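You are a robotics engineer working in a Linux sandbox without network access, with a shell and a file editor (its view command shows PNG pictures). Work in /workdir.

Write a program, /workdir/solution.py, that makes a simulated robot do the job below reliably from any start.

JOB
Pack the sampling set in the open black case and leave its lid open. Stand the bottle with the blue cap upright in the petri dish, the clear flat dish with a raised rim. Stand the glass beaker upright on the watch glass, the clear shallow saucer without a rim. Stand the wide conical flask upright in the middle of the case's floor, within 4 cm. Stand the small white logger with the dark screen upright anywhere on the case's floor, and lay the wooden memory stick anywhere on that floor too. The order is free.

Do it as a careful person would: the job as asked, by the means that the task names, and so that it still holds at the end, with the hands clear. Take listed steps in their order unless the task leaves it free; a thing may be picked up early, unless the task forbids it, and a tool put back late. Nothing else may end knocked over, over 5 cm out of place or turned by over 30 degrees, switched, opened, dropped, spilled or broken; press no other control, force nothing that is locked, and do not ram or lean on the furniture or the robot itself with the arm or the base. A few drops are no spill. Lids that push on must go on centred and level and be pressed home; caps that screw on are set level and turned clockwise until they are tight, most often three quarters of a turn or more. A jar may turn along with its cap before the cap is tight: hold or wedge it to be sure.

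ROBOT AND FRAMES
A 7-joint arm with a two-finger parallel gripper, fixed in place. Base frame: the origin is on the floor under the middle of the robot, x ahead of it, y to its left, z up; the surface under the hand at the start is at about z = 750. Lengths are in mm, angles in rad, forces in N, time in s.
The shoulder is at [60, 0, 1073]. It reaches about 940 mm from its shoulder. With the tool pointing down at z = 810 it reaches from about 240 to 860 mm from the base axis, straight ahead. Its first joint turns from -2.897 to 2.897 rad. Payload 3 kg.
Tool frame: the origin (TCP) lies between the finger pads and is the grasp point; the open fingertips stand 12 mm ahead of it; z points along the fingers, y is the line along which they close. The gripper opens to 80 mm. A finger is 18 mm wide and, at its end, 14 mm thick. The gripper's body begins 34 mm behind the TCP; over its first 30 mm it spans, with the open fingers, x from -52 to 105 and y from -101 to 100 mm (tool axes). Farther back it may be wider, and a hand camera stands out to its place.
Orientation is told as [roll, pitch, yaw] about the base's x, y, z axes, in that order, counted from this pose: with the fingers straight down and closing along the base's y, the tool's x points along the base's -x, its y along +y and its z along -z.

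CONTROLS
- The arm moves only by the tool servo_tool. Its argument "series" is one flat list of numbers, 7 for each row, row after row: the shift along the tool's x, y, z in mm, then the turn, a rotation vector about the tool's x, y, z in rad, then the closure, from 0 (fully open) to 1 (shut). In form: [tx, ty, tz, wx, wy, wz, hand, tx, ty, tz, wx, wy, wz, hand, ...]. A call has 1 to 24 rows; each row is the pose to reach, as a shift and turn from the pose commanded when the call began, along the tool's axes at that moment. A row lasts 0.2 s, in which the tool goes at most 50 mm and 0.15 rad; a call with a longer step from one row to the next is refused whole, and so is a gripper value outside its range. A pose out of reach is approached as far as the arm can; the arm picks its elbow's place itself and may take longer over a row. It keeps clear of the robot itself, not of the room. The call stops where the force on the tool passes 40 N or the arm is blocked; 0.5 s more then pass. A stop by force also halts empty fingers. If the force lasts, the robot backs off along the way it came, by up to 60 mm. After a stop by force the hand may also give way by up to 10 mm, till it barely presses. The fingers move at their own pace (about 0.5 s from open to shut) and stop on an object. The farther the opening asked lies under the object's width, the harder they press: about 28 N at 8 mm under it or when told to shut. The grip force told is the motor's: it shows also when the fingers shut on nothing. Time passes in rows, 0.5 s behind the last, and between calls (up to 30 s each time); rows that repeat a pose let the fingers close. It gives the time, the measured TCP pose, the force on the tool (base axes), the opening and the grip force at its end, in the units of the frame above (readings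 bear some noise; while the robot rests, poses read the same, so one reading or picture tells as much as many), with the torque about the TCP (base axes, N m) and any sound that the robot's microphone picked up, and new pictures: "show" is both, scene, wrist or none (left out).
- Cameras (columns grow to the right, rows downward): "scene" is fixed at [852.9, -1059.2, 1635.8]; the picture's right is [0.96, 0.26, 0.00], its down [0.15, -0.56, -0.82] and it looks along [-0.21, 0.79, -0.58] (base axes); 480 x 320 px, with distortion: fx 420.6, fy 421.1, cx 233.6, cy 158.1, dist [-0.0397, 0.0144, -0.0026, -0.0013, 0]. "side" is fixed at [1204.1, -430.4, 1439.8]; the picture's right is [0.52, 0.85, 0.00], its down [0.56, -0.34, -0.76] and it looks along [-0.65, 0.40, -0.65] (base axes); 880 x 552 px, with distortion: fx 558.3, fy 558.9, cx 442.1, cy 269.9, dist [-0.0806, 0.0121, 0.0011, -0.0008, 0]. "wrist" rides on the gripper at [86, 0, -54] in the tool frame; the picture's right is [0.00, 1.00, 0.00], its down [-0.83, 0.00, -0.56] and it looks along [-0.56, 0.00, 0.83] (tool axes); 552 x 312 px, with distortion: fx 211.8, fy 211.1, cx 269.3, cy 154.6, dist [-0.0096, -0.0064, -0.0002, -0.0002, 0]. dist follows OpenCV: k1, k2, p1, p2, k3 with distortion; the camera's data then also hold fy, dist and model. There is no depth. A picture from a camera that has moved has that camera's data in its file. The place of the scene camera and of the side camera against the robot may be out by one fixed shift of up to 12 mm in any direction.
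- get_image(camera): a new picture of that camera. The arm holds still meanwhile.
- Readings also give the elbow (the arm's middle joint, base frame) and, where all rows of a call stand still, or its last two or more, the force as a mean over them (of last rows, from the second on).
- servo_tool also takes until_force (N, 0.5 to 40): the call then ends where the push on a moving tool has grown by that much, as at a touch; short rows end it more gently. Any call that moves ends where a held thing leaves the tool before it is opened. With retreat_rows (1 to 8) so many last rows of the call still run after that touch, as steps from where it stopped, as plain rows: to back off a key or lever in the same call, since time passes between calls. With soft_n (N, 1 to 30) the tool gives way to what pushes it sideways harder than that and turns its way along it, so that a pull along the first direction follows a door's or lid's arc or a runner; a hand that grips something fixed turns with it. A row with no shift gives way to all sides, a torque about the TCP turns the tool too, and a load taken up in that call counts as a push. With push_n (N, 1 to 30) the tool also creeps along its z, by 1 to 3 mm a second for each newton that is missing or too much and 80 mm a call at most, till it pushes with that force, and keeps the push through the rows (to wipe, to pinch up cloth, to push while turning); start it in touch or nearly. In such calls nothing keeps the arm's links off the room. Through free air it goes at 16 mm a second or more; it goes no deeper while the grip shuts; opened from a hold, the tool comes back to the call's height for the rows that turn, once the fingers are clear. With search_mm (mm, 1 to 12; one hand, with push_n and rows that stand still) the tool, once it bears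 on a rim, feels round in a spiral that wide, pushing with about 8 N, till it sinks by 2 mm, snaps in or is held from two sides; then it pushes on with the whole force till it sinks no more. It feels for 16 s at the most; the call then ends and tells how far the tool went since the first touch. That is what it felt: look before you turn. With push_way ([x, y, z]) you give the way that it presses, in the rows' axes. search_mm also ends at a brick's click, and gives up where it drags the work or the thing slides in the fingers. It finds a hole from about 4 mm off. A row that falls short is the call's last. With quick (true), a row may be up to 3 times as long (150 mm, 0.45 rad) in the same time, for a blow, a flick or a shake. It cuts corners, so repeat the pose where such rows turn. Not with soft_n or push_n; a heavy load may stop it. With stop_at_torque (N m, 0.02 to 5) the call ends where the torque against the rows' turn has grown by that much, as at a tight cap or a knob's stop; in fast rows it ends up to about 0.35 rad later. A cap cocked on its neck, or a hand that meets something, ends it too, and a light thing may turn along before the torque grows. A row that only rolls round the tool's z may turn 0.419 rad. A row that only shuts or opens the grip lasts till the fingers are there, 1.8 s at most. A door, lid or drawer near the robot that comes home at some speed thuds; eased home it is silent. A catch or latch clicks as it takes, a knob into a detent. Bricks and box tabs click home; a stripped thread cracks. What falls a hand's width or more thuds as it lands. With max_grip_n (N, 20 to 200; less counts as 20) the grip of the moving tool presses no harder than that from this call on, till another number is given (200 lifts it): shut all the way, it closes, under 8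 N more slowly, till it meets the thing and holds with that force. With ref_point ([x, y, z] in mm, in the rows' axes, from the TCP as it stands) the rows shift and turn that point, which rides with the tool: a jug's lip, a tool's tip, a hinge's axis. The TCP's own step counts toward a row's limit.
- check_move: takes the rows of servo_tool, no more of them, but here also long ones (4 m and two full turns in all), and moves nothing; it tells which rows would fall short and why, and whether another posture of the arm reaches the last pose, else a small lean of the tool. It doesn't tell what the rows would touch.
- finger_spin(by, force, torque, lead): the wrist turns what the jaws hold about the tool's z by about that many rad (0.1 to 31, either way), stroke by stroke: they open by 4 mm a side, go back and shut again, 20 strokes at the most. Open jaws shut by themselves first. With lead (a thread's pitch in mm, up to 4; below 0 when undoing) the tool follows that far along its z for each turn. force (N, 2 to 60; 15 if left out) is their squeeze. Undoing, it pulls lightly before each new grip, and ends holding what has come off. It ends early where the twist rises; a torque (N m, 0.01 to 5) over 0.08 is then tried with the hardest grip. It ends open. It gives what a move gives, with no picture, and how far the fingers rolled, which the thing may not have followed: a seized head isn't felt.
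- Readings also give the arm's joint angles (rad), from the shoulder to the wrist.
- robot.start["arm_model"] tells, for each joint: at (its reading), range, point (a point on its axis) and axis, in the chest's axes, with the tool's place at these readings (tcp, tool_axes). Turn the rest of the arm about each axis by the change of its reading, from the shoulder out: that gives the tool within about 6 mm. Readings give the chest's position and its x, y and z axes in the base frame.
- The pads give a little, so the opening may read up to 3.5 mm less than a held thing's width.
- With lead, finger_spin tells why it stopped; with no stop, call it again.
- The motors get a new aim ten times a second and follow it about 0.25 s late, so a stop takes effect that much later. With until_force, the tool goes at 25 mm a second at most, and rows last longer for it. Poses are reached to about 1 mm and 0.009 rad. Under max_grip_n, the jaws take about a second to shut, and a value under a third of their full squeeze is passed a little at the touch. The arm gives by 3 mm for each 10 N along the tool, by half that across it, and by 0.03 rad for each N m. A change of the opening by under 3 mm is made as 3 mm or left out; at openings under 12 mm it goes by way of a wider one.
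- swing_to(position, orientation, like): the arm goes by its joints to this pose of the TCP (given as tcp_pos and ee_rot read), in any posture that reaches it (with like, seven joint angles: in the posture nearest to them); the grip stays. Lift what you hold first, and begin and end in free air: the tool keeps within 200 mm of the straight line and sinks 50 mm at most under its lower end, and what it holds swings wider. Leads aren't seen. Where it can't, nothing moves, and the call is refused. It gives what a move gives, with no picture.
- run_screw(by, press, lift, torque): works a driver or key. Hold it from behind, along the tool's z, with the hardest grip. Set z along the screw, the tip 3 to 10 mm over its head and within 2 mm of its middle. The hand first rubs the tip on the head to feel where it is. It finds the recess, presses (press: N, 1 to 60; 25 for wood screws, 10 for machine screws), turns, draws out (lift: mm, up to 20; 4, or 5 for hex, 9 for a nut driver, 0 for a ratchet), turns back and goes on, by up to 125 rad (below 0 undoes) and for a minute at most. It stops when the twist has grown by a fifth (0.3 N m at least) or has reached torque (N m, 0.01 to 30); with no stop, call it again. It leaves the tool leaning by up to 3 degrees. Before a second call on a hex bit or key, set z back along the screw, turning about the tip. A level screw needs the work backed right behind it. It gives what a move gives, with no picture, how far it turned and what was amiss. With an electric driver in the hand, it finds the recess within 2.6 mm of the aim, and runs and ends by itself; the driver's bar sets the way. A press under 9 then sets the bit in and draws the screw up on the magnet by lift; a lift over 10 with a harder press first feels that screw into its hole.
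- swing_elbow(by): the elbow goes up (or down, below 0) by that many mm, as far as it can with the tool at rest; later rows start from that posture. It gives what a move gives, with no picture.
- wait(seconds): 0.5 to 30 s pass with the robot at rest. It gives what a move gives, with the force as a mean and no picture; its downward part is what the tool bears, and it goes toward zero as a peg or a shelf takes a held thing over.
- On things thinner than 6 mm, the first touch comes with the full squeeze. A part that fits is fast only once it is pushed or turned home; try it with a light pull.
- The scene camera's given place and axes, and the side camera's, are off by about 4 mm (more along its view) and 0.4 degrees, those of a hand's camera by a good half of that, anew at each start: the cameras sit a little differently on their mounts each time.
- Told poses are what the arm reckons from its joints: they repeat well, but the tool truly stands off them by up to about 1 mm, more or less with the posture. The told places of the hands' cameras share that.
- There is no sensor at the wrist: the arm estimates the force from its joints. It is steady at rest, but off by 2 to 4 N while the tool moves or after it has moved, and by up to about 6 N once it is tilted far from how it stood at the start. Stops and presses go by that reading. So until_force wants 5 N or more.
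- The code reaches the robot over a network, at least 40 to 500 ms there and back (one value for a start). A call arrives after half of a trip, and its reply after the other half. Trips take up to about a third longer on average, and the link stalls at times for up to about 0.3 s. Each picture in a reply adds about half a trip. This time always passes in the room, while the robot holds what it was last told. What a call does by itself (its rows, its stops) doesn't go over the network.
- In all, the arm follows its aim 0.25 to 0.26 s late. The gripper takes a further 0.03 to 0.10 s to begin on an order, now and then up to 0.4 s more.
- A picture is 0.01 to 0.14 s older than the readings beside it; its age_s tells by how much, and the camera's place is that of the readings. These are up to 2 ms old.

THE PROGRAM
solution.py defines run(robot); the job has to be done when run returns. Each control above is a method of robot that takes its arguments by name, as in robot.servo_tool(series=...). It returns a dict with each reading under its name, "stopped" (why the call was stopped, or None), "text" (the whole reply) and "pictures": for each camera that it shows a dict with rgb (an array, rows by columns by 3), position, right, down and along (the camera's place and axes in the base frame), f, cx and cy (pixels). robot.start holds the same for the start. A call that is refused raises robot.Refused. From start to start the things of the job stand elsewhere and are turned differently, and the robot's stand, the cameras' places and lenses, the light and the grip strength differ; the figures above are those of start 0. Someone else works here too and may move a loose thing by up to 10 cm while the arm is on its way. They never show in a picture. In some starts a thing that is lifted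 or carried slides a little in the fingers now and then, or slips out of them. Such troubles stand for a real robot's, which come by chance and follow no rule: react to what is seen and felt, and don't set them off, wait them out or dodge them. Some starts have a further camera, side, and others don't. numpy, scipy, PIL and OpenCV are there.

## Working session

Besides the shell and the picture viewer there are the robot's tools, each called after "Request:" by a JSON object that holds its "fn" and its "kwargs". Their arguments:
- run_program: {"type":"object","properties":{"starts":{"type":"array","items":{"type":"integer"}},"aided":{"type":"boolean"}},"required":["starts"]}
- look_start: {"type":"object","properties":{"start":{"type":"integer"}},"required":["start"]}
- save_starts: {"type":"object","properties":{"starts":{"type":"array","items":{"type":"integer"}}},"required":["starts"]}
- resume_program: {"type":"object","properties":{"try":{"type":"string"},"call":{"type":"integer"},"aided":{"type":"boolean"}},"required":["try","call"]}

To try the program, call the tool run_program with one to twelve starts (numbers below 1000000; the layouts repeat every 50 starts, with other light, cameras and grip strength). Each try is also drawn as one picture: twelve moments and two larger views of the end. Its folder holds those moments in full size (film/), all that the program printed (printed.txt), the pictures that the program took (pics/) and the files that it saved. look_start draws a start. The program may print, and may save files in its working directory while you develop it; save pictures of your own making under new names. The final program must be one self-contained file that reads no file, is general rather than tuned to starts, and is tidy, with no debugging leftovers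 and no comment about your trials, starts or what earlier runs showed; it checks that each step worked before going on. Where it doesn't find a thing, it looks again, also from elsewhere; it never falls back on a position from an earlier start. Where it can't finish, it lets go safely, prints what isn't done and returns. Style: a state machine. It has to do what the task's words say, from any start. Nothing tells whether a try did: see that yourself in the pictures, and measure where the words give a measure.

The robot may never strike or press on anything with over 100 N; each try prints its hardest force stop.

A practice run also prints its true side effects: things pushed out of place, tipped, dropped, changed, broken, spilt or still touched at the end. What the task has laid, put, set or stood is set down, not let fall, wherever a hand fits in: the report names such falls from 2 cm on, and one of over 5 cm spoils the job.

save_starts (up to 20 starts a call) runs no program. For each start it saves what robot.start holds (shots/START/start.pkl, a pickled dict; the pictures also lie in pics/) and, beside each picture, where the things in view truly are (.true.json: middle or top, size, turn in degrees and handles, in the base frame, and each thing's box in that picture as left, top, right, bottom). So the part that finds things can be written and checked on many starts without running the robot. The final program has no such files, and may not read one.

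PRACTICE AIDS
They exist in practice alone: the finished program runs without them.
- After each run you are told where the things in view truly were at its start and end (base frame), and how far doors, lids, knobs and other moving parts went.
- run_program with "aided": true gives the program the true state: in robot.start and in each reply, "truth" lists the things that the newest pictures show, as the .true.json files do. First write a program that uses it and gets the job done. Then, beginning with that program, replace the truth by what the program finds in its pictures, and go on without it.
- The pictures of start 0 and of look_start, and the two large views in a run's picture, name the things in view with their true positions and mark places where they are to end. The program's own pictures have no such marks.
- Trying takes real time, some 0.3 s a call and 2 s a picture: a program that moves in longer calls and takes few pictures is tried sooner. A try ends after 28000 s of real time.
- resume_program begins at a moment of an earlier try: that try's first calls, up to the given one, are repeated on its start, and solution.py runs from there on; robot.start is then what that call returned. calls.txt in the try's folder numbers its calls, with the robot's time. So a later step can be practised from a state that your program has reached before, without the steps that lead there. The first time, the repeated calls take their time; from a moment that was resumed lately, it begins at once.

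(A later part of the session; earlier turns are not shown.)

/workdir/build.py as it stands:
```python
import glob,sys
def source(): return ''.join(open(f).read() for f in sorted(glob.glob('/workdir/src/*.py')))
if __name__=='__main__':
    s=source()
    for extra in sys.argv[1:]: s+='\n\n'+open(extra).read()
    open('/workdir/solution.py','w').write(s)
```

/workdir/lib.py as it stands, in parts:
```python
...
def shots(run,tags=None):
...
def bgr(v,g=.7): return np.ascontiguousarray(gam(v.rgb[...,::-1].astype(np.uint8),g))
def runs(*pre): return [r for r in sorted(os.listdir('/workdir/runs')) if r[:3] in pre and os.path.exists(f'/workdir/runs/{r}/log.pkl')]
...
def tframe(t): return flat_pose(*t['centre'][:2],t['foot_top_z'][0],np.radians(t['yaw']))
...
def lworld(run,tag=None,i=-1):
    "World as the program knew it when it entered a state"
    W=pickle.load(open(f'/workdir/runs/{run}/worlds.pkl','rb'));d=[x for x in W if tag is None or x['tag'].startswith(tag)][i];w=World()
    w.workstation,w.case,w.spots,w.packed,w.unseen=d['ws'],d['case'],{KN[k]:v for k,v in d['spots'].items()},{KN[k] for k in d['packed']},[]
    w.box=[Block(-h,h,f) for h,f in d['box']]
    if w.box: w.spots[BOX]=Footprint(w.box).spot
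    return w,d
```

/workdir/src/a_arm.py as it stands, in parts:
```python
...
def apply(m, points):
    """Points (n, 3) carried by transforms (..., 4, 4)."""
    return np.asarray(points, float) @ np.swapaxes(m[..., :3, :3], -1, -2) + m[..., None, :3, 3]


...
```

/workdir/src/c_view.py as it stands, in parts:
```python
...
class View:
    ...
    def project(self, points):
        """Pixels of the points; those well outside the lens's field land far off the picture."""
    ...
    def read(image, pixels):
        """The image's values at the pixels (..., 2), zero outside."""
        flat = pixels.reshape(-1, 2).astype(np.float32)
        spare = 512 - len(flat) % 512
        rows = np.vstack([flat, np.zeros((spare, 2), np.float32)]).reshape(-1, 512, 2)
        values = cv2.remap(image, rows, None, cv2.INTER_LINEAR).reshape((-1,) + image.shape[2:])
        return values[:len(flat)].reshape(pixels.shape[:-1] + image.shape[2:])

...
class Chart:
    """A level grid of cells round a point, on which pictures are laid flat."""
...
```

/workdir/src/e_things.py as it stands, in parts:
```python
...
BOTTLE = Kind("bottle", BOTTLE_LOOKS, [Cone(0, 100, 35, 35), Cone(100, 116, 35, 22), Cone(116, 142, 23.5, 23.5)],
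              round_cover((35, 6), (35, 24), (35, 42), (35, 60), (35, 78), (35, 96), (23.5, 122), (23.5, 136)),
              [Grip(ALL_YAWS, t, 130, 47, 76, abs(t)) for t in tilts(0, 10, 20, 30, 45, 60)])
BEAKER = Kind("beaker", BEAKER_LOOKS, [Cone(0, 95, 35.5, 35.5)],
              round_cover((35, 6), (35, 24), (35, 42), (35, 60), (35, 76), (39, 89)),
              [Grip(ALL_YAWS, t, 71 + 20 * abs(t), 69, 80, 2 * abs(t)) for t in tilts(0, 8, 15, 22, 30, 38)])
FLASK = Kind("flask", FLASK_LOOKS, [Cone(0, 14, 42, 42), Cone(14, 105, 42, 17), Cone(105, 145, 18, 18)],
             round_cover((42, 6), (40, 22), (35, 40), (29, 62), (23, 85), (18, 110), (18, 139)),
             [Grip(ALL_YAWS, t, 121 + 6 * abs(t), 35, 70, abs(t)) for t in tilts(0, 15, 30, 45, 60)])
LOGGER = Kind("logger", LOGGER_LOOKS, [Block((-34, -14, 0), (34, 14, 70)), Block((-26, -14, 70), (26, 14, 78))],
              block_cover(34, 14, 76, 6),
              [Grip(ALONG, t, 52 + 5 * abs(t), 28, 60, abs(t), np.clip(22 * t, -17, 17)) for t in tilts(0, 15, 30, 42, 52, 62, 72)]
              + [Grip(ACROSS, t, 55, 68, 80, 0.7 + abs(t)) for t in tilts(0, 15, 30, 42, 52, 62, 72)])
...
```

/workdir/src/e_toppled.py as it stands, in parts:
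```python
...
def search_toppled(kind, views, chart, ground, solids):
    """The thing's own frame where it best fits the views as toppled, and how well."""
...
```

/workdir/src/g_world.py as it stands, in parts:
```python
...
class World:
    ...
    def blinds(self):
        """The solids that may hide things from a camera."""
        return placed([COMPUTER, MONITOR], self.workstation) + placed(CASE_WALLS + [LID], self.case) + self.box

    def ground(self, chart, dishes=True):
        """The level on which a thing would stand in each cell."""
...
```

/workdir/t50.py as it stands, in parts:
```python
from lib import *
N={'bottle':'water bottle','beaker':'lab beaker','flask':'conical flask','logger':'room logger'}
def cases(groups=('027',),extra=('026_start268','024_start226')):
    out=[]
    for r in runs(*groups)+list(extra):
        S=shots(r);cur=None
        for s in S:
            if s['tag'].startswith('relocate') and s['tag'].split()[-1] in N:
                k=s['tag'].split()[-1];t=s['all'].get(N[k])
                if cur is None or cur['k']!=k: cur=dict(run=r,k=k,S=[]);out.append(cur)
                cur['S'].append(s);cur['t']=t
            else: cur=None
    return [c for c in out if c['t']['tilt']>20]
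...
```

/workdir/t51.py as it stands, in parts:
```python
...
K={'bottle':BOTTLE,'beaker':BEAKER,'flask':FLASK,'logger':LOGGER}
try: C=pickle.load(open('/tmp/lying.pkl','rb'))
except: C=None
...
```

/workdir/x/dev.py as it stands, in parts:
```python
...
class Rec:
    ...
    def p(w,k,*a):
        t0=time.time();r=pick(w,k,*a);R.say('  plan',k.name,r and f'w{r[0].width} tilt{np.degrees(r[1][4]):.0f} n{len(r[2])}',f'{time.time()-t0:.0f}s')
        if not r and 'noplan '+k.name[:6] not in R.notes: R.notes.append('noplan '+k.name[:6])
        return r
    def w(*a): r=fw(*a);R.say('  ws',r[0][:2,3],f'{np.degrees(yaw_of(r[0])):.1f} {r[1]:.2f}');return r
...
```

```bash
cd /workdir && cat src/a_arm.py src/c_view.py src/d_find.py
```

```text
from collections import Counter, namedtuple
from copy import copy

import cv2
import numpy as np
from scipy.ndimage import median_filter
from scipy.sparse.csgraph import dijkstra
from scipy.spatial.transform import Rotation


# ---------------------------------------------------------------- geometry

UP = np.array([0.0, 0.0, 1.0])
TOOL_DOWN = np.diag([-1.0, 1.0, -1.0])


def turn(axis, angle):
    """Rotation matrices about the x (0), y (1) or z (2) axis."""
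    angle = np.asarray(angle, float)
    i, j = (axis + 1) % 3, (axis + 2) % 3
    m = np.zeros(angle.shape + (3, 3))
    m[..., axis, axis] = 1
    m[..., i, i] = m[..., j, j] = np.cos(angle)
    m[..., j, i] = np.sin(angle)
    m[..., i, j] = -m[..., j, i]
    return m


def pose(rot=np.eye(3), at=(0, 0, 0)):
    """Homogeneous transforms from rotations and positions, broadcast against each other."""
    rot, at = np.asarray(rot, float), np.asarray(at, float)
    m = np.zeros(np.broadcast_shapes(rot.shape[:-2], at.shape[:-1]) + (4, 4))
    m[..., :3, :3], m[..., :3, 3], m[..., 3, 3] = rot, at, 1
    return m


def flat_pose(x, y, z, yaw=0.0):
    return pose(turn(2, yaw), np.stack(np.broadcast_arrays(x, y, z), -1))


def inverse(m):
    rot = np.swapaxes(m[..., :3, :3], -1, -2)
    return pose(rot, -(rot @ m[..., :3, 3:])[..., 0])


def apply(m, points):
    """Points (n, 3) carried by transforms (..., 4, 4)."""
    return np.asarray(points, float) @ np.swapaxes(m[..., :3, :3], -1, -2) + m[..., None, :3, 3]


def moved(m, shift):
    """The poses shifted along the base axes."""
    return pose(m[..., :3, :3], m[..., :3, 3] + shift)


def unit(vectors):
    return vectors / (np.linalg.norm(vectors, axis=-1, keepdims=True) + 1e-9)


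def yaw_of(m):
    return np.arctan2(m[..., 1, 0], m[..., 0, 0])


def wrapped(angle):
    return (angle + np.pi) % (2 * np.pi) - np.pi


def rotvec(rot):
    return Rotation.from_matrix(rot.reshape(-1, 3, 3)).as_rotvec().reshape(rot.shape[:-1])


def from_rotvec(w):
    w = np.asarray(w, float)
    return Rotation.from_rotvec(w.reshape(-1, 3)).as_matrix().reshape(w.shape + (3,))


def between(a, b, share):
    """The pose at that share of the straight way from a to b."""
    w = rotvec(np.swapaxes(a[..., :3, :3], -1, -2) @ b[..., :3, :3])
    return pose(a[..., :3, :3] @ from_rotvec(w * share),
                a[..., :3, 3] + share * (b[..., :3, 3] - a[..., :3, 3]))


def tool_axes(yaw, tilt=0.0):
    """Fingers down, turned by yaw; a positive tilt swings their tips towards the camera's side."""
    return turn(2, yaw) @ turn(1, tilt) @ TOOL_DOWN


def grid(*axes):
    """Every combination of the values, one a row."""
    return np.stack(np.meshgrid(*axes, indexing="ij"), -1).reshape(-1, len(axes)).astype(float)


# ---------------------------------------------------------------- the arm

SHOULDER = np.array([60.0, 0.0, 1073.0])
QUARTER = np.pi / 2
FULL_OPENING = 80.0
LINKS = [pose(at=SHOULDER), pose(turn(0, -QUARTER)), pose(turn(0, QUARTER), (0, -316, 0)),
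         pose(turn(0, QUARTER), (82.5, 0, 0)), pose(turn(0, -QUARTER), (-82.5, 384, 0)),
         pose(turn(0, QUARTER)), pose(turn(0, QUARTER), (88, 0, 0))]
FLANGE_TO_TCP = pose(turn(2, 0.75 * np.pi), (0, 0, 207))
JOINT_SIGN = np.array([1, 1, 1, -1, 1, -1, 1])
JOINT_ZERO = np.array([0, 0, 0, 0, 0, np.pi, np.pi / 4])
JOINT_LOW = np.array([-2.75, -1.65, -2.75, 0.56, -2.75, -0.48, -3.55])
JOINT_HIGH = np.array([2.75, 1.65, 2.75, 2.96, 2.75, 3.0, 1.98])


def link_frames(q):
    """Frames of the seven links and of the tool, (..., 8, 4, 4), for joint readings (..., 7)."""
    spins = pose(turn(2, np.asarray(q) * JOINT_SIGN + JOINT_ZERO))
    frames, m = [], np.eye(4)
    for k, link in enumerate(LINKS):
        m = m @ link @ spins[..., k, :, :]
        frames.append(m)
    return np.stack(frames + [m @ FLANGE_TO_TCP], -3)


def tool_pose(q):
    return link_frames(q)[..., 7, :, :]


def solve_joints(goal, q, rounds=25):
    """Least-motion joint angles that bring the tool from q to the goals, and which ones get there."""
    q = np.array(np.broadcast_to(q, goal.shape[:-2] + (7,)))
    size, busy = np.zeros(len(q)), np.arange(len(q))
    for k in range(rounds + 1):
        if not len(busy):
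            break
        frames = link_frames(q[busy])
        tool = frames[:, 7]
        error = np.concatenate([(goal[busy, :3, 3] - tool[:, :3, 3]) / 400,
                                rotvec(goal[busy, :3, :3] @ np.swapaxes(tool[:, :3, :3], 1, 2))], 1)
        size[busy] = np.linalg.norm(error, axis=1)
        axes = frames[:, :7, :3, 2] * JOINT_SIGN[:, None]
        lever = (tool[:, None, :3, 3] - frames[:, :7, :3, 3]) / 400
        jac = np.concatenate([np.cross(axes, lever), axes], 2)
        damping = (1e-4 + 0.02 * size[busy])[:, None, None] * np.eye(6)
        step = (jac @ np.linalg.solve(np.swapaxes(jac, 1, 2) @ jac + damping, error[..., None]))[..., 0]
        step /= np.maximum(1, np.abs(step).max(1, keepdims=True) / 0.5)
        q[busy] = np.clip(q[busy] + step, JOINT_LOW, JOINT_HIGH)
        busy = busy[size[busy] > 5e-4]
    return q, size < 2e-3


def natural_joints(goal, swivel=0.0, bend=1.0):
    """Elbow-up postures for the goals, the elbow swung sideways by about that angle, the wrist bent that way."""
    reach = goal[:, :3, 3] - 207 * goal[:, :3, 2] - SHOULDER
    bearing = np.arctan2(reach[:, 1], reach[:, 0])
    out = np.maximum(np.hypot(reach[:, 0], reach[:, 1]) - 80, 50)
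    span = np.clip(np.hypot(out, reach[:, 2]), 250, 712)
    q = np.zeros((len(goal), 7))
    q[:, 3] = 0.467 + np.arccos((span ** 2 - 326.6 ** 2 - 392.8 ** 2) / (2 * 326.6 * 392.8))
    q[:, 1] = np.arctan2(out, reach[:, 2]) - 0.255 - np.arccos(
        (span ** 2 + 326.6 ** 2 - 392.8 ** 2) / (2 * span * 326.6))
    q[:, 0], q[:, 2] = bearing - swivel, swivel
    local = np.einsum("nij,ni->nj", link_frames(q)[:, 3, :3, :3], goal[:, :3, 2])
    q[:, 4] = np.arctan2(-bend * local[:, 2], bend * local[:, 0])
    q[:, 5] = bend * np.arccos(np.clip(local[:, 1], -1, 1))
    rest = np.swapaxes(tool_pose(q)[:, :3, :3], 1, 2) @ goal[:, :3, :3]
    middle = (JOINT_LOW[6] + JOINT_HIGH[6]) / 2
    q[:, 6] = wrapped(yaw_of(rest) - middle) + middle
    return solve_joints(goal, np.clip(q, JOINT_LOW, JOINT_HIGH))


def balls(points, radius):
    points = np.asarray(points, float).reshape(-1, 3)
    return np.column_stack([points, np.broadcast_to(radius, len(points))])


ARM_BALLS = {
    2: balls([(0, 0, -110), (40, 30, -50), (82, 55, 0)], 66),
    3: balls([(0, 0, 55), (-40, 45, 30), (-82, 95, 0)], 66),
    4: np.vstack([balls([(0, 0, -220), (0, 25, -175), (0, 30, 0), (0, 78, 0)], 57),
                  balls([(0, 70, -135), (0, 85, -95), (0, 92, -55)], 42)]),
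    5: balls([(0, 0, 8), (45, 10, 5), (88, 33, 0), (88, -10, 0)], 52),
    6: np.vstack([balls([(0, 0, 70)], 48), balls([(25, 45, 82), (45, 25, 82), (45, 62, 86), (62, 45, 86)], 26)]),
}
PALM_BALLS = np.vstack([
    balls(grid([-3, 3], np.linspace(-84, 84, 11), [-51]), 18),
    balls(grid([-5, 5], np.linspace(-80, 80, 7), [-76]), 25),
    balls(grid([0], np.linspace(-72, 72, 7), [-98]), 32),
    balls(grid([-42], [-8, 8], [-52, -72]), 14),
    balls([(90, 0, -60)], 22), balls([(72, 0, -74), (55, 0, -86)], 13)])


def hand_balls(opening):
    """The hand as balls in the tool frame."""
    finger = np.vstack([balls(grid([-4, 4], [5, 9], [6.5, -2]), 5.8),
                        balls([(0, 10, -12), (0, 14, -21), (0, 16, -30)], (10, 11, 12))])
    finger[:, 1] += opening / 2
    return np.vstack([finger, finger * (1, -1, 1, 1), PALM_BALLS])


def arm_balls(frames):
    """Centres (..., n, 3) and radii of the balls that cover the links from the elbow on."""
    return (np.concatenate([apply(frames[..., k, :, :], b[:, :3]) for k, b in ARM_BALLS.items()], -2),
            np.concatenate([b[:, 3] for b in ARM_BALLS.values()]))


# ---------------------------------------------------------------- pictures

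def blur(image, sigma):
    return cv2.GaussianBlur(image, (0, 0), sigma)


def told_frame(picture):
    axes = np.array([picture[k] for k in ("right", "down", "along")]).T
    return pose(Rotation.from_matrix(axes).as_matrix(), picture["position"])


class View:
    """One picture with its camera, and the parts of it that the robot itself doesn't cover."""

    def __init__(self, picture, joints, opening, on_wrist_at=None):
        self.on_wrist = on_wrist_at is not None
        self.frame = on_wrist_at if self.on_wrist else told_frame(picture)
        self.focal = np.array([picture["f"], picture.get("fy", picture["f"])])
        self.centre = np.array([picture["cx"], picture["cy"]])
        self.dist = np.array(picture.get("dist", np.zeros(5)), float)
        self.rgb = np.asarray(picture["rgb"], np.float32)
        self.free = self.unmasked(link_frames(joints), opening)
        grey = self.rgb.mean(2)
        light = (grey > np.percentile(grey, 80)) & (grey < 250) & (self.free > 0)
        self.white = np.median(self.rgb[light], 0) if light.sum() > 50 else np.full(3, 200.0)
        self.white = (self.white * max(1.0, 150 / self.white.mean())).astype(np.float32)
        self.grey = grey / self.white.mean()
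        self.tone, self.shade = np.sqrt(self.grey + 0.02), np.log(self.grey + 0.08)
        red, green, blue = np.moveaxis(blur(self.rgb, 0.6) / self.white, 2, 0)
        self.blue = (blue - np.maximum(red, green)) / (blue + 0.08)
        self.wood = np.minimum(red - blue, 2.5 * np.minimum(green - blue, red - green)) / (red + 0.08)

    @property
    def eye(self):
        return self.frame[:3, 3]

    def unmasked(self, frames, opening):
        hand = hand_balls(opening)[:-3]
        centres, radii = apply(frames[7], hand[:, :3]), hand[:, 3] + 1.5
        if not self.on_wrist:
            arm, arm_radii = arm_balls(frames)
            trunk = np.vstack([segment(SHOULDER - 330 * UP, SHOULDER, 6), segment(SHOULDER, frames[2, :3, 3], 5)])
            centres = np.vstack([centres, arm, trunk])
            radii = np.concatenate([radii, arm_radii, np.full(len(trunk), 95.0)])
        free = np.ones(self.rgb.shape[:2], np.float32)
        depth = (centres - self.eye) @ self.frame[:3, 2]
        for pixel, radius, z in zip(self.project(centres), radii, depth):
            if z > 25 and pixel[0] > -5000:
                cv2.circle(free, tuple(int(v) for v in np.round(pixel)), int(radius * self.focal[0] / z + 1), 0, -1)
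        free[:2], free[-2:], free[:, :2], free[:, -2:] = 0, 0, 0, 0
        return free

    def project(self, points):
        """Pixels of the points; those well outside the lens's field land far off the picture."""
        p = (points - self.eye) @ self.frame[:3, :3]
        depth = np.maximum(p[..., 2], 1e-3)
        x, y = p[..., 0] / depth, p[..., 1] / depth
        r = x * x + y * y
        k1, k2, p1, p2, k3 = self.dist
        gain = 1 + r * (k1 + r * (k2 + r * k3))
        bent = np.stack([x * gain + 2 * p1 * x * y + p2 * (r + 2 * x * x),
                         y * gain + 2 * p2 * x * y + p1 * (r + 2 * y * y)], -1)
        return np.where((r < 3)[..., None], self.centre + self.focal * bent, -1e4)

    def on_level(self, pixels, z):
        """Where the pixels' rays meet the level z."""
        matrix = np.array([[self.focal[0], 0, self.centre[0]], [0, self.focal[1], self.centre[1]], [0, 0, 1]])
        flat = cv2.undistortPoints(np.asarray(pixels, float).reshape(-1, 1, 2), matrix, self.dist)[:, 0]
        rays = np.column_stack([flat, np.ones(len(flat))]) @ self.frame[:3, :3].T
        return self.eye + rays * ((z - self.eye[2]) / np.minimum(rays[:, 2], -1e-3))[:, None]

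    @staticmethod
    def read(image, pixels):
        """The image's values at the pixels (..., 2), zero outside."""
        flat = pixels.reshape(-1, 2).astype(np.float32)
        spare = 512 - len(flat) % 512
        rows = np.vstack([flat, np.zeros((spare, 2), np.float32)]).reshape(-1, 512, 2)
        values = cv2.remap(image, rows, None, cv2.INTER_LINEAR).reshape((-1,) + image.shape[2:])
        return values[:len(flat)].reshape(pixels.shape[:-1] + image.shape[2:])

    def sees(self, points, solids=(), pixels=None):
        """Which points lie in the picture, behind neither the robot nor one of the solids."""
        seen = self.read(self.free, self.project(points) if pixels is None else pixels) > 0.99
        for solid in solids:
            if seen.any():
                seen[seen] = ~solid.hides(self.eye, points[seen])
        return seen

    def darkness(self):
        return np.clip((0.62 - blur(self.grey, 0.8)) / 0.3, 0, 1)


class Chart:
    """A level grid of cells round a point, on which pictures are laid flat."""

    def __init__(self, middle, reach, cell):
        self.cell = cell
        steps = np.arange(-round(reach / cell), round(reach / cell) + 1) * cell
        self.xy = np.stack(np.meshgrid(middle[0] + steps, middle[1] + steps), -1)
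        self.shape = self.xy.shape[:2]

    def points(self, z):
        return np.dstack([self.xy, np.broadcast_to(z, self.shape)])

    def lay(self, view, image, z, solids=()):
        """The image as it falls on the level z, and the cells that the view sees."""
        points = self.points(z)
        pixels = view.project(points)
        return view.read(image, pixels), view.sees(points, solids, pixels).astype(np.float32)

    def shifts(self, layer, offsets):
        """For each offset, the layer's values at that offset from every cell."""
        steps = np.round(np.asarray(offsets)[:, :2] / self.cell).astype(int)
        pad = np.abs(steps).max()
        wide = np.pad(layer, pad)
        return [wide[y:y + self.shape[0], x:x + self.shape[1]] for x, y in steps + pad]

    def peaks(self, score, count=1, apart=0.0):
        """The cells and values of the highest scores, each that far from the better ones."""
        found = []
        for _ in range(count):
            at = np.unravel_index(np.argmax(score), self.shape)
            if score[at] > 0 or not found:
                found.append((at, float(score[at])))
                score = np.where(np.abs(self.xy - self.xy[at]).max(-1) < apart, 0, score) if count > 1 else score
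        return found


def search_pattern(views, pattern, chart, allowed, count=12):
    """The level poses at which a pattern of (points, weight) best matches the pictures' dark parts."""
    layers = {}
    maps = [view.darkness() - 0.5 for view in views]
    for z in {p[2] for points, _ in pattern for p in points}:
        laid = [chart.lay(view, image, BENCH_Z + z) for view, image in zip(views, maps)]
        layers[z] = sum(value * seen for value, seen in laid) / (sum(seen for _, seen in laid) + 0.5)
    found = []
    for yaw in np.radians(np.arange(0, 360, 5)):
        score = 0
        for points, weight in pattern:
            turned = points @ turn(2, yaw).T
            for z in set(points[:, 2]):
                score = score + sum(chart.shifts(layers[z], turned[points[:, 2] == z])) * weight / len(points)
        for at, value in chart.peaks(np.where(allowed(yaw), score, -np.inf)):
            found.append((value, flat_pose(*chart.xy[at], BENCH_Z, yaw)))
    return distinct(found, 20, 0.15, count)


def distinct(scored, apart, turned, count):
    """The best of the (score, frame) pairs, leaving out those close to a better one."""
    kept = []
    for score, frame in sorted(scored, key=lambda pair: -pair[0]):
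        if len(kept) < count and not any(np.linalg.norm(frame[:3, 3] - other[:3, 3]) < apart
                                         and np.abs(frame[:3, :3] - other[:3, :3]).max() < turned
                                         for _, other in kept):
            kept.append((score, frame))
    return kept


# ---------------------------------------------------------------- fitting outlines to pictures

def block_edges(block, eye, spacing=9.0):
    """Points on those edges of a block that face the eye: places, directions, and ways out of the block."""
    local_eye = block.local(eye)
    found = [np.zeros((0, 9))]
    for axis in range(3):
        i, j = (axis + 1) % 3, (axis + 2) % 3
        length = block.half[axis] - 4
        for si, sj in grid([-1, 1], [-1, 1]):
            if si * local_eye[i] > block.half[i] or sj * local_eye[j] > block.half[j]:
                rows = np.zeros((int(2 * length / spacing) + 2, 9))
                rows[:, axis], rows[:, 3 + axis] = np.linspace(-length, length, len(rows)), 1
                rows[:, [i, j]], rows[:, [6 + i, 6 + j]] = (si * block.half[i], sj * block.half[j]), (si, sj)
                found.append(rows)
    rows = np.vstack(found)
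    rot = block.frame[:3, :3]
    return apply(block.frame, rows[:, :3]), rows[:, 3:6] @ rot.T, rows[:, 6:] @ rot.T


def ring_edges(frame, radius, z, count=48):
    out = ring(1, 0, count) @ frame[:3, :3].T
    return apply(frame, ring(radius, z, count)), np.cross(frame[:3, 2], out), out


def outline(corners, eye, count=60):
    """Points along the outline of a convex body, as the eye sees it: places, directions and ways out."""
    rays = corners - eye
    flat = rays @ np.linalg.svd(rays.mean(0)[None])[2].T
    if np.ptp(np.sign(flat[:, 0])) or np.abs(flat[:, 0]).min() < 10:
        return np.zeros((3, 0, 3))
    flat = flat[:, 1:] / flat[:, :1]
    order = cv2.convexHull(flat.astype(np.float32), returnPoints=False)[:, 0]
    order = np.append(order, order[0])
    run = np.append(0, np.cumsum(np.linalg.norm(np.diff(flat[order], axis=0), axis=1)))
    side, share = np.divmod(np.interp((np.arange(count) + 0.5) / count * run[-1], run, np.arange(len(run))), 1)
    first, second = corners[order[side.astype(int)]], corners[order[side.astype(int) + 1]]
    points, along = first + share[:, None] * (second - first), unit(second - first)
    out = unit(np.cross(along, points - eye))
    return points, along, out * np.sign(((points - corners.mean(0)) * out).sum(1))[:, None]


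class Match:
    """For points on a model's edges, the pixels across each edge at which the picture shows it."""

    def __init__(self, view, edges, image, response, reach, solids=()):
        points, along, out = edges
        seen = view.sees(points + 0.5 * out, solids)
        points, along, out = points[seen], along[seen], out[seen]
        pixels = view.project(points)
        tangent = view.project(points + along) - pixels
        tangent /= np.linalg.norm(tangent, axis=1, keepdims=True) + 1e-9
        normal = tangent[:, ::-1] * (1, -1)
        normal *= np.where(((view.project(points + out) - pixels) * normal).sum(1) < 0, -1, 1)[:, None]
        steps = np.arange(-2 * reach - 6, 2 * reach + 7) / 2
        across = pixels[:, None] + steps[:, None] * normal[:, None]
        profile = np.mean([view.read(image, across + k * tangent[:, None]) for k in (-1.5, 0, 1.5)], 0)
        strength = response(profile) * (view.read(view.free, across) > 0.99)
        strength = (strength * (1 - 0.4 * (steps / reach) ** 2))[:, 5:-5]
        rows, best = np.arange(len(points)), np.argmax(strength[:, 1:-1], 1) + 1
        left, top, right = (strength[rows, best + k] for k in (-1, 0, 1))
        shift = steps[5:-5][best] + 0.25 * np.clip((left - right) / np.minimum(left - 2 * top + right, -1e-6), -1, 1)
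        self.view, self.points, self.normal = view, points, normal
        self.target = pixels + shift[:, None] * normal
        self.weight = np.clip(top, 0, 1) * (top >= np.maximum(left, right))

    def misses(self, change=np.eye(4)):
        """Pixels by which the points, once moved by the change, lie off what was seen."""
        return ((self.view.project(apply(change, self.points)) - self.target) * self.normal).sum(1)


def slid(profile, k):
    return np.roll(profile, -k, 1)


def step_up(scale):
    """Response to an edge where the image rises on the way out of the model."""
    return lambda p: (slid(p, 2) + slid(p, 3) - slid(p, -2) - slid(p, -3)) / (2 * scale)


def step_down(scale):
    return step_up(-scale)


def any_step(scale):
    return lambda p: np.abs(step_up(scale)(p))


def ridge(inner, middle, outer):
    """By how much the middle is darker or lighter than both its sides."""
    return np.maximum(np.minimum(inner, outer) - middle, middle - np.maximum(inner, outer))


def line(scale):
    """Response to a thin line."""
    return lambda p: ridge(slid(p, -5), (slid(p, -1) + p + slid(p, 1)) / 3, slid(p, 5)) / scale


def robust_step(misses, weight, spreads, soft):
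    """The parameter step that makes misses(step) small, with outliers played down."""
    spreads = np.asarray(spreads, float)
    base = misses(np.zeros(len(spreads)))
    jac = np.column_stack([(misses(1e-3 * row) - base) / 1e-3 for row in np.diag(spreads)])
    step = np.zeros(len(spreads))
    for k in range(6):
        w = weight / (1 + ((base + jac @ step) / (soft * (3 if k < 2 else 1))) ** 2)
        step = -np.linalg.solve(jac.T @ (jac * w[:, None]) + np.eye(len(step)), jac.T @ (w * base))
    return step * spreads


def nudge(frame, step):
    """The change that shifts a frame by step[:3] and turns it by step[3:], along and about its own axes."""
    return frame @ pose(from_rotvec(step[3:]), step[:3]) @ np.linalg.inv(frame)


LEVEL = (20, 20, 0, 0, 0, 0.2)
SLIDE = (20, 20, 0, 0, 0, 0)
SHIFT = (20, 20, 20, 0, 0, 0)


def fit(frame, views, matcher, freedom, reaches):
    """Fit a model's frame to the views; also the share of its seen edge points that then agree."""
    free = np.flatnonzero(freedom)
    for reach in reaches:
        matches = [m for view in views for m in matcher(view, frame, reach)]
        weight = np.concatenate([m.weight for m in matches] + [[]])
        if weight.sum() < 3:
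            return frame, 0.0

        def change(step):
            return nudge(frame, np.bincount(free, step, 6))

        def misses(step):
            return np.concatenate([m.misses(change(step)) for m in matches])

        step = robust_step(misses, weight, np.array(freedom)[free], max(0.6, reach / 5))
        agreed = (weight * (np.abs(misses(step)) < 1.2)).sum() / (len(weight) + 10)
        frame = change(step) @ frame
    return frame, float(agreed)


PAD_CORNER = (10.0, 8.73, -5.4)


def camera_mount(picture, joints, tool, opening):
    """The hand camera's pose in the tool frame, set right by the edges of the dark finger pads."""
    view = View(picture, joints, opening, told_frame(picture))
    view.free[:] = 1
    x, y, z = PAD_CORNER
    run = np.linspace(2.5, 14, 7)
    rows = np.array([row for side in (1, -1) for d in run for row in (
        (x, side * (opening / 2 + y), z + d, 0, 0, 1, 0, side, 0),
        (x - d, side * (opening / 2 + y), z, 1, 0, 0, 0, side, 0))])
    edges = apply(tool, rows[:, :3]), rows[:, 3:6] @ tool[:3, :3].T, rows[:, 6:] @ tool[:3, :3].T
    told, fits = view.frame, []
    for offset in grid([-7, 0, 7], [-7, 0, 7], [-18, -9, 0, 9, 18]):
        view.frame = told @ pose(at=offset)
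        for reach in (14, 8, 4, 3):
            match = Match(view, edges, view.grey, step_up(0.2), reach)
            step = robust_step(lambda s: match.misses(inverse(nudge(view.frame, s))),
                               match.weight, (2, 2, 4, 0.004, 0.004, 0.004), max(0.5, reach / 6))
            view.frame = nudge(view.frame, step) @ view.frame
        fits.append(((match.weight / (1 + match.misses() ** 2)).mean() - np.linalg.norm(offset) / 300, view.frame))
    return inverse(tool) @ max(fits, key=lambda f: f[0])[1]


# ---------------------------------------------------------------- finding the workstation and the case

def rectangle(x0, y0, x1, y1, z, count=8):
    corners = [(x0, y0, z), (x1, y0, z), (x1, y1, z), (x0, y1, z), (x0, y0, z)]
    return np.vstack([segment(a, b, count + 1)[:-1] for a, b in zip(corners, corners[1:])])


def lid_points(xs, lengths):
    points = apply(HINGE, grid(xs, -np.array(lengths), [-9]))
    points[:, 2] = np.round(points[:, 2])
    return points


WORKSTATION_PATTERN = [
    (np.vstack([rectangle(-138, -195, 286, -44, 20), segment((-100, -119, 20), (250, -119, 20), 8)]), 1.0),
    (grid([15, 90, 170, 250, 323], [15, 70, 130], [90]), 0.7),
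    (np.vstack([segment((-175, -200, 0), (-175, 100, 0), 8), segment((-160, -230, 0), (150, -225, 0), 8),
                segment((-160, 5, 0), (-40, 5, 0), 4)]), -1.0),
    (grid([-290, -230], [-230, -120, 0, 120], [0]), -0.5),
]
CASE_PATTERN = [
    (np.vstack([rectangle(-133, -113, 133, 113, 20), grid([-60, 60], [-50, 30], [20])]), 1.0),
    (lid_points([-130, -60, 60, 130], [60, 150, 235]), 0.8),
    (np.vstack([segment((-170, 100, 20), (-170, -130, 20), 8), segment((-150, -150, 20), (150, -150, 20), 9),
                segment((170, 100, 20), (170, -130, 20), 8)]), -1.0),
    (np.vstack([lid_points([-170, 170], [60, 150, 235]), lid_points([-120, -60, 0, 60, 120], [280])]), -0.4),
]


WORKSTATION_HULLS = [grid([0, 336], [-2, 293], [4, COMPUTER_TOP]),
                     apply(KEYBOARD.frame, np.vstack([grid([-223, 223], [-87], [-8, -3]), grid([-223, 223], [87], [-8, 6])]))]
CASE_HULLS = [rounded(144, 124.5, 12.5, 10, 39), apply(HINGE, rounded(144, 124.5, 12.5, -17, -3) - (0, 125, 0))]


def dark_outline(hulls, blocks, others=()):
    """A matcher for the outlines of dark bodies, which fill the blocks, against the light bench."""
    def matcher(view, frame, reach):
        return [Match(view, outline(apply(frame, hull), view.eye, 80), view.grey, step_up(0.3), reach,
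                      placed(blocks[:k] + blocks[k + 1:], frame) + list(others)) for k, hull in enumerate(hulls)]
    return matcher


def best_dark_fit(views, guesses, matcher):
    """Of the scored guesses, the one that fits best: its frame and its share of agreeing edges."""
    fits = [(score, *fit(frame, views, matcher, LEVEL, (10, 6, 4))) for score, frame in guesses]
    return max(fits, key=lambda f: 0.5 * f[0] + f[2])[1:]


def find_workstation(views):
    chart = Chart((450, 0), 950, 12)

    def faces_robot(yaw):
        robot = -chart.xy @ turn(2, yaw)[:2, :2]
        return (robot[..., 1] < -350) & (np.linalg.norm(robot, axis=-1) < 1000)

    guesses = search_pattern(views, WORKSTATION_PATTERN, chart, faces_robot)
    return best_dark_fit(views, guesses, dark_outline(WORKSTATION_HULLS, [COMPUTER, KEYBOARD]))


def find_case(views, workstation):
    chart = Chart((450, 0), 900, 10)
    cells = chart.points(BENCH_Z + 10)
    room = np.min([s.distance(cells) for s in placed([KEYBOARD, COMPUTER, ANALYSER], workstation)], 0)
    allowed = (room > 110) & (np.abs(np.hypot(cells[..., 0], cells[..., 1]) - 650) < 300)
    guesses = search_pattern(views, CASE_PATTERN, chart, lambda yaw: allowed)
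    return best_dark_fit(views, guesses, dark_outline(CASE_HULLS, [CASE_BODY, LID]))
```

```bash
cd /workdir && timeout 500 python t50.py
```

```text
027_start10 flask 7 [209.0, -445.0, 780.0] -137.0 99
027_start13 beaker 7 [386.0, 364.0, 783.0] -149.0 89
027_start14 logger 7 [724.0, -3.0, 788.0] -178.0 90
027_start14 bottle 7 [464.0, 177.0, 785.0] -59.0 90
027_start14 flask 7 [534.0, 74.0, 809.0] -12.0 74
027_start15 logger 7 [909.0, -56.0, 779.0] 102.0 101
027_start15 beaker 7 [478.0, 113.0, 783.0] -169.0 89
027_start19 bottle 7 [369.0, -153.0, 785.0] 135.0 90
027_start23 logger 7 [524.0, 262.0, 768.0] 3.0 90
027_start23 beaker 7 [198.0, 380.0, 784.0] 64.0 89
027_start23 flask 7 [506.0, -76.0, 780.0] -104.0 99
027_start3 logger 7 [439.0, -255.0, 768.0] 92.0 90
027_start3 flask 7 [269.0, -502.0, 780.0] -54.0 99
027_start4 logger 7 [903.0, 68.0, 860.0] 25.0 90
027_start4 bottle 7 [438.0, -27.0, 785.0] -1.0 90
027_start8 logger 7 [603.0, 431.0, 790.0] -58.0 90
027_start8 beaker 7 [306.0, 273.0, 783.0] -107.0 90
027_start8 bottle 7 [455.0, 23.0, 821.0] -88.0 40
027_start8 flask 7 [442.0, -118.0, 780.0] -107.0 99
027_start9 logger 7 [522.0, -184.0, 768.0] -33.0 90
026_start268 beaker 7 [277.0, 258.0, 784.0] 21.0 88
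024_start226 bottle 7 [541.0, -348.0, 789.0] 30.0 90
```

View /workdir/v/a.png

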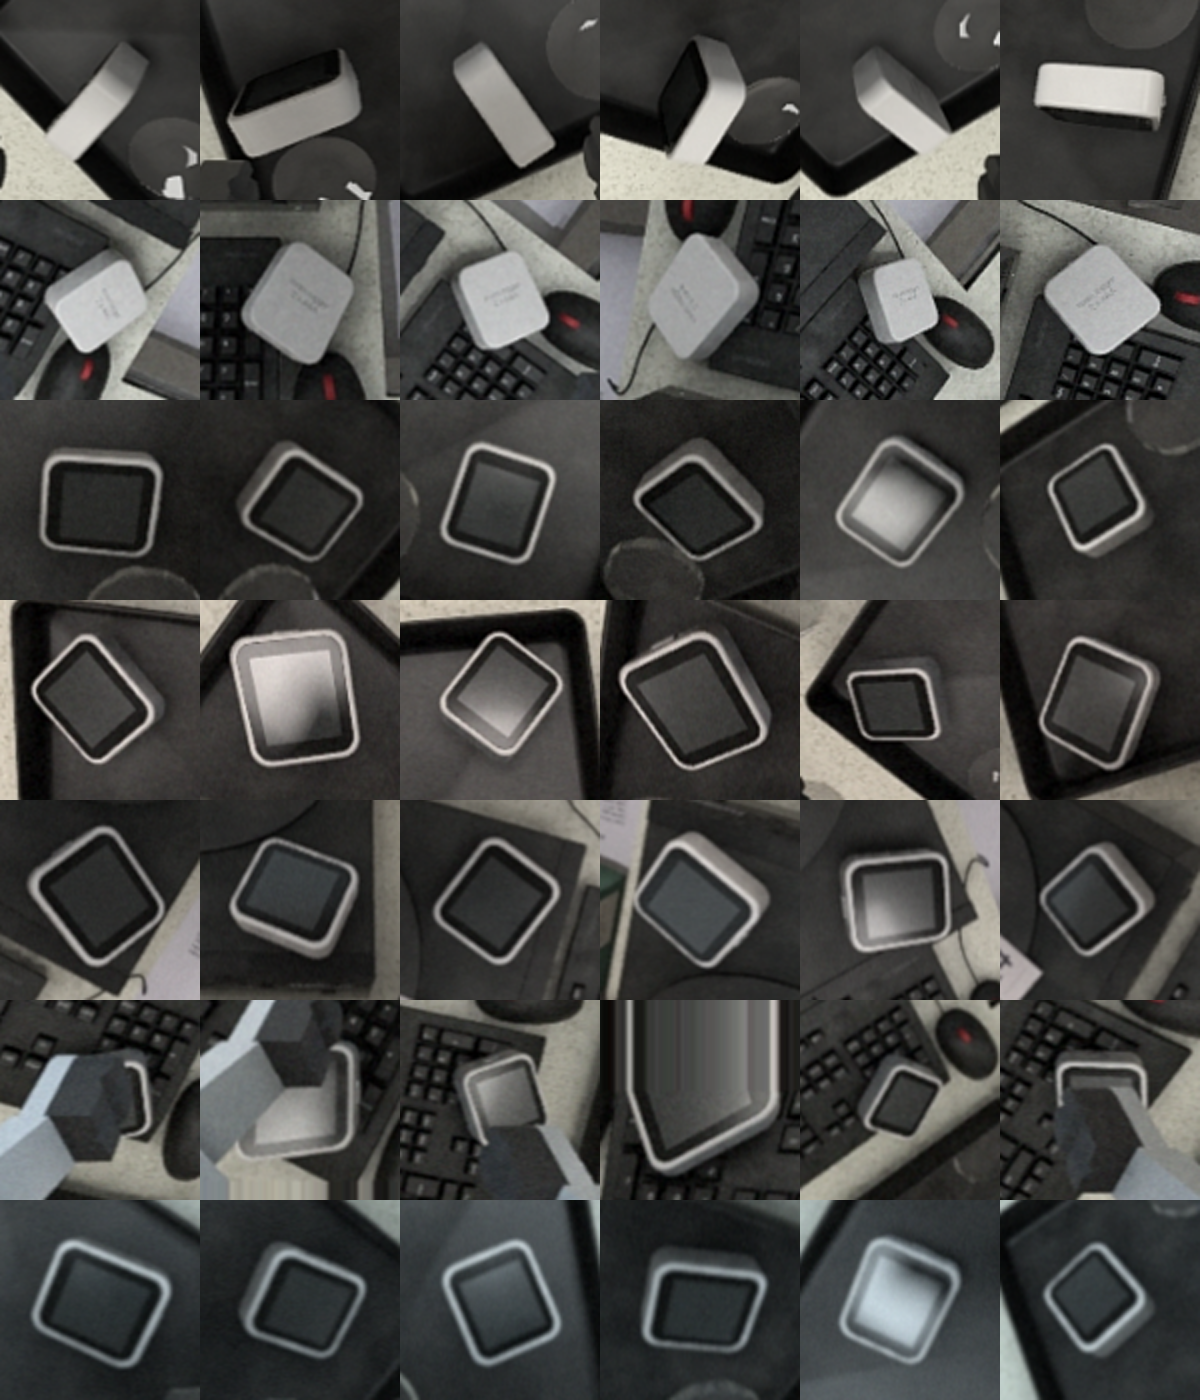

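```bash
cd /workdir && cat > t52.py <<'EOF'
from lib import *
ims=[]
for r in runs('026','025')[:16]:
    S=[s for s in shots(r) if s['tag'].startswith('approach logger') and 'room logger' in s['all']][:1]+[s for s in shots(r) if s['tag'].startswith('check logger')][:1]
    for s in S:
        t=s['all']['room logger'];f=tframe(t);v=s['view']
        xs,ys=np.meshgrid(np.arange(-40,40,.4),np.arange(-20,20,.4));P=apply(f,np.stack([xs,ys,xs*0+76],-1).reshape(-1,3)).reshape(xs.shape+(3,))
        im=v.read(bgr(v,1.2),v.project(P));cv2.putText(im,f'{np.linalg.norm(v.eye-P[50,100]):.0f}',(2,12),0,.45,(0,255,0));ims.append(im)
print([ (k,t) for k,t in s['all'].items() if 'READ' in k or 'logger' in k])
ims+=[ims[0]*0]*(-len(ims)%6);cv2.imwrite('v/a.png',np.vstack([np.hstack(ims[i:i+6]) for i in range(0,len(ims),6)]))
EOF
timeout 550 python t52.py
```

```text
[('room logger', {'name': 'room logger', 'centre': [667.0, 127.0, 792.0], 'size': [68.0, 28.0, 76.0], 'yaw': -28.0, 'tilt': 0, 'foot_top_z': [754.0, 830.0]}), ('logger key', {'name': 'logger key', 'centre': [667.0, 127.0, 831.0], 'handles': [[667.0, 127.0, 832.0]], 'moves': 'slides', 'axis': [0.0, 0.0, -1.0], 'now': -0.0, 'shut_open': [0.0, 2.0]})]
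```

View /workdir/v/a.png

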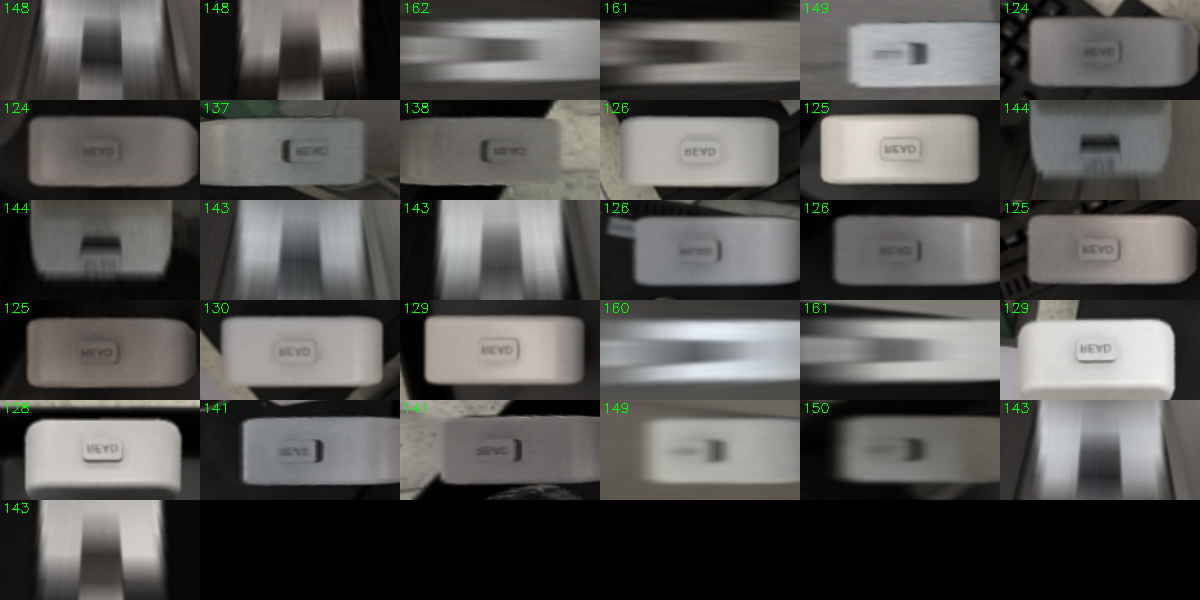

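```bash
cd /workdir && cat > t53.py <<'EOF'
from lib import *
from t50 import cases
K={'bottle':BOTTLE,'beaker':BEAKER,'flask':FLASK,'logger':LOGGER}
C=cases()
for c in C:
    c['V']=[s['view'] for s in c['S']];c['all']=c['S'][-1]['all'];del c['S']
    for v in c['V']: pass
pickle.dump([{**c,'V':[v.__dict__ for v in c['V']]} for c in C],open('/tmp/lying.pkl','wb'))
ims=[]
for c in C:
    if c['k'] not in('bottle','beaker'): continue
    kind=K[c['k']];w,d=lworld(c['run'],'relocate '+c['k'],-1);near=w.spots[kind];V=c['V'];t=c['t']
    chart=Chart(near,200,3);f,g=search_toppled(kind,V[:4],chart,w.ground(chart),w.blinds())
    for v in V[1:3]:
        im=cv2.resize(bgr(v,.9),None,fx=3,fy=3,interpolation=cv2.INTER_CUBIC);p=v.project(np.array([t['centre']]))[0]*3
        for (shape,_,_),col in zip(TOPPLED_LOOKS[kind][1].parts,((0,255,0),(0,0,255),(255,0,0))):
            for q in v.project(shape(f,v.eye)[0]): cv2.circle(im,tuple((q*3+1).round().astype(int).tolist()),1,col,-1)
        im=cv2.getRectSubPix(im,(380,380),tuple(map(float,p.clip(0,1600))));cv2.putText(im,f'{g:.2f}',(2,14),0,.5,(0,255,255));ims.append(im)
ims+=[ims[0]*0]*(-len(ims)%5);cv2.imwrite('v/a.png',np.vstack([np.hstack(ims[i:i+5]) for i in range(0,len(ims),5)]))
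EOF
timeout 550 python t53.py
```

```text
(no output)
```

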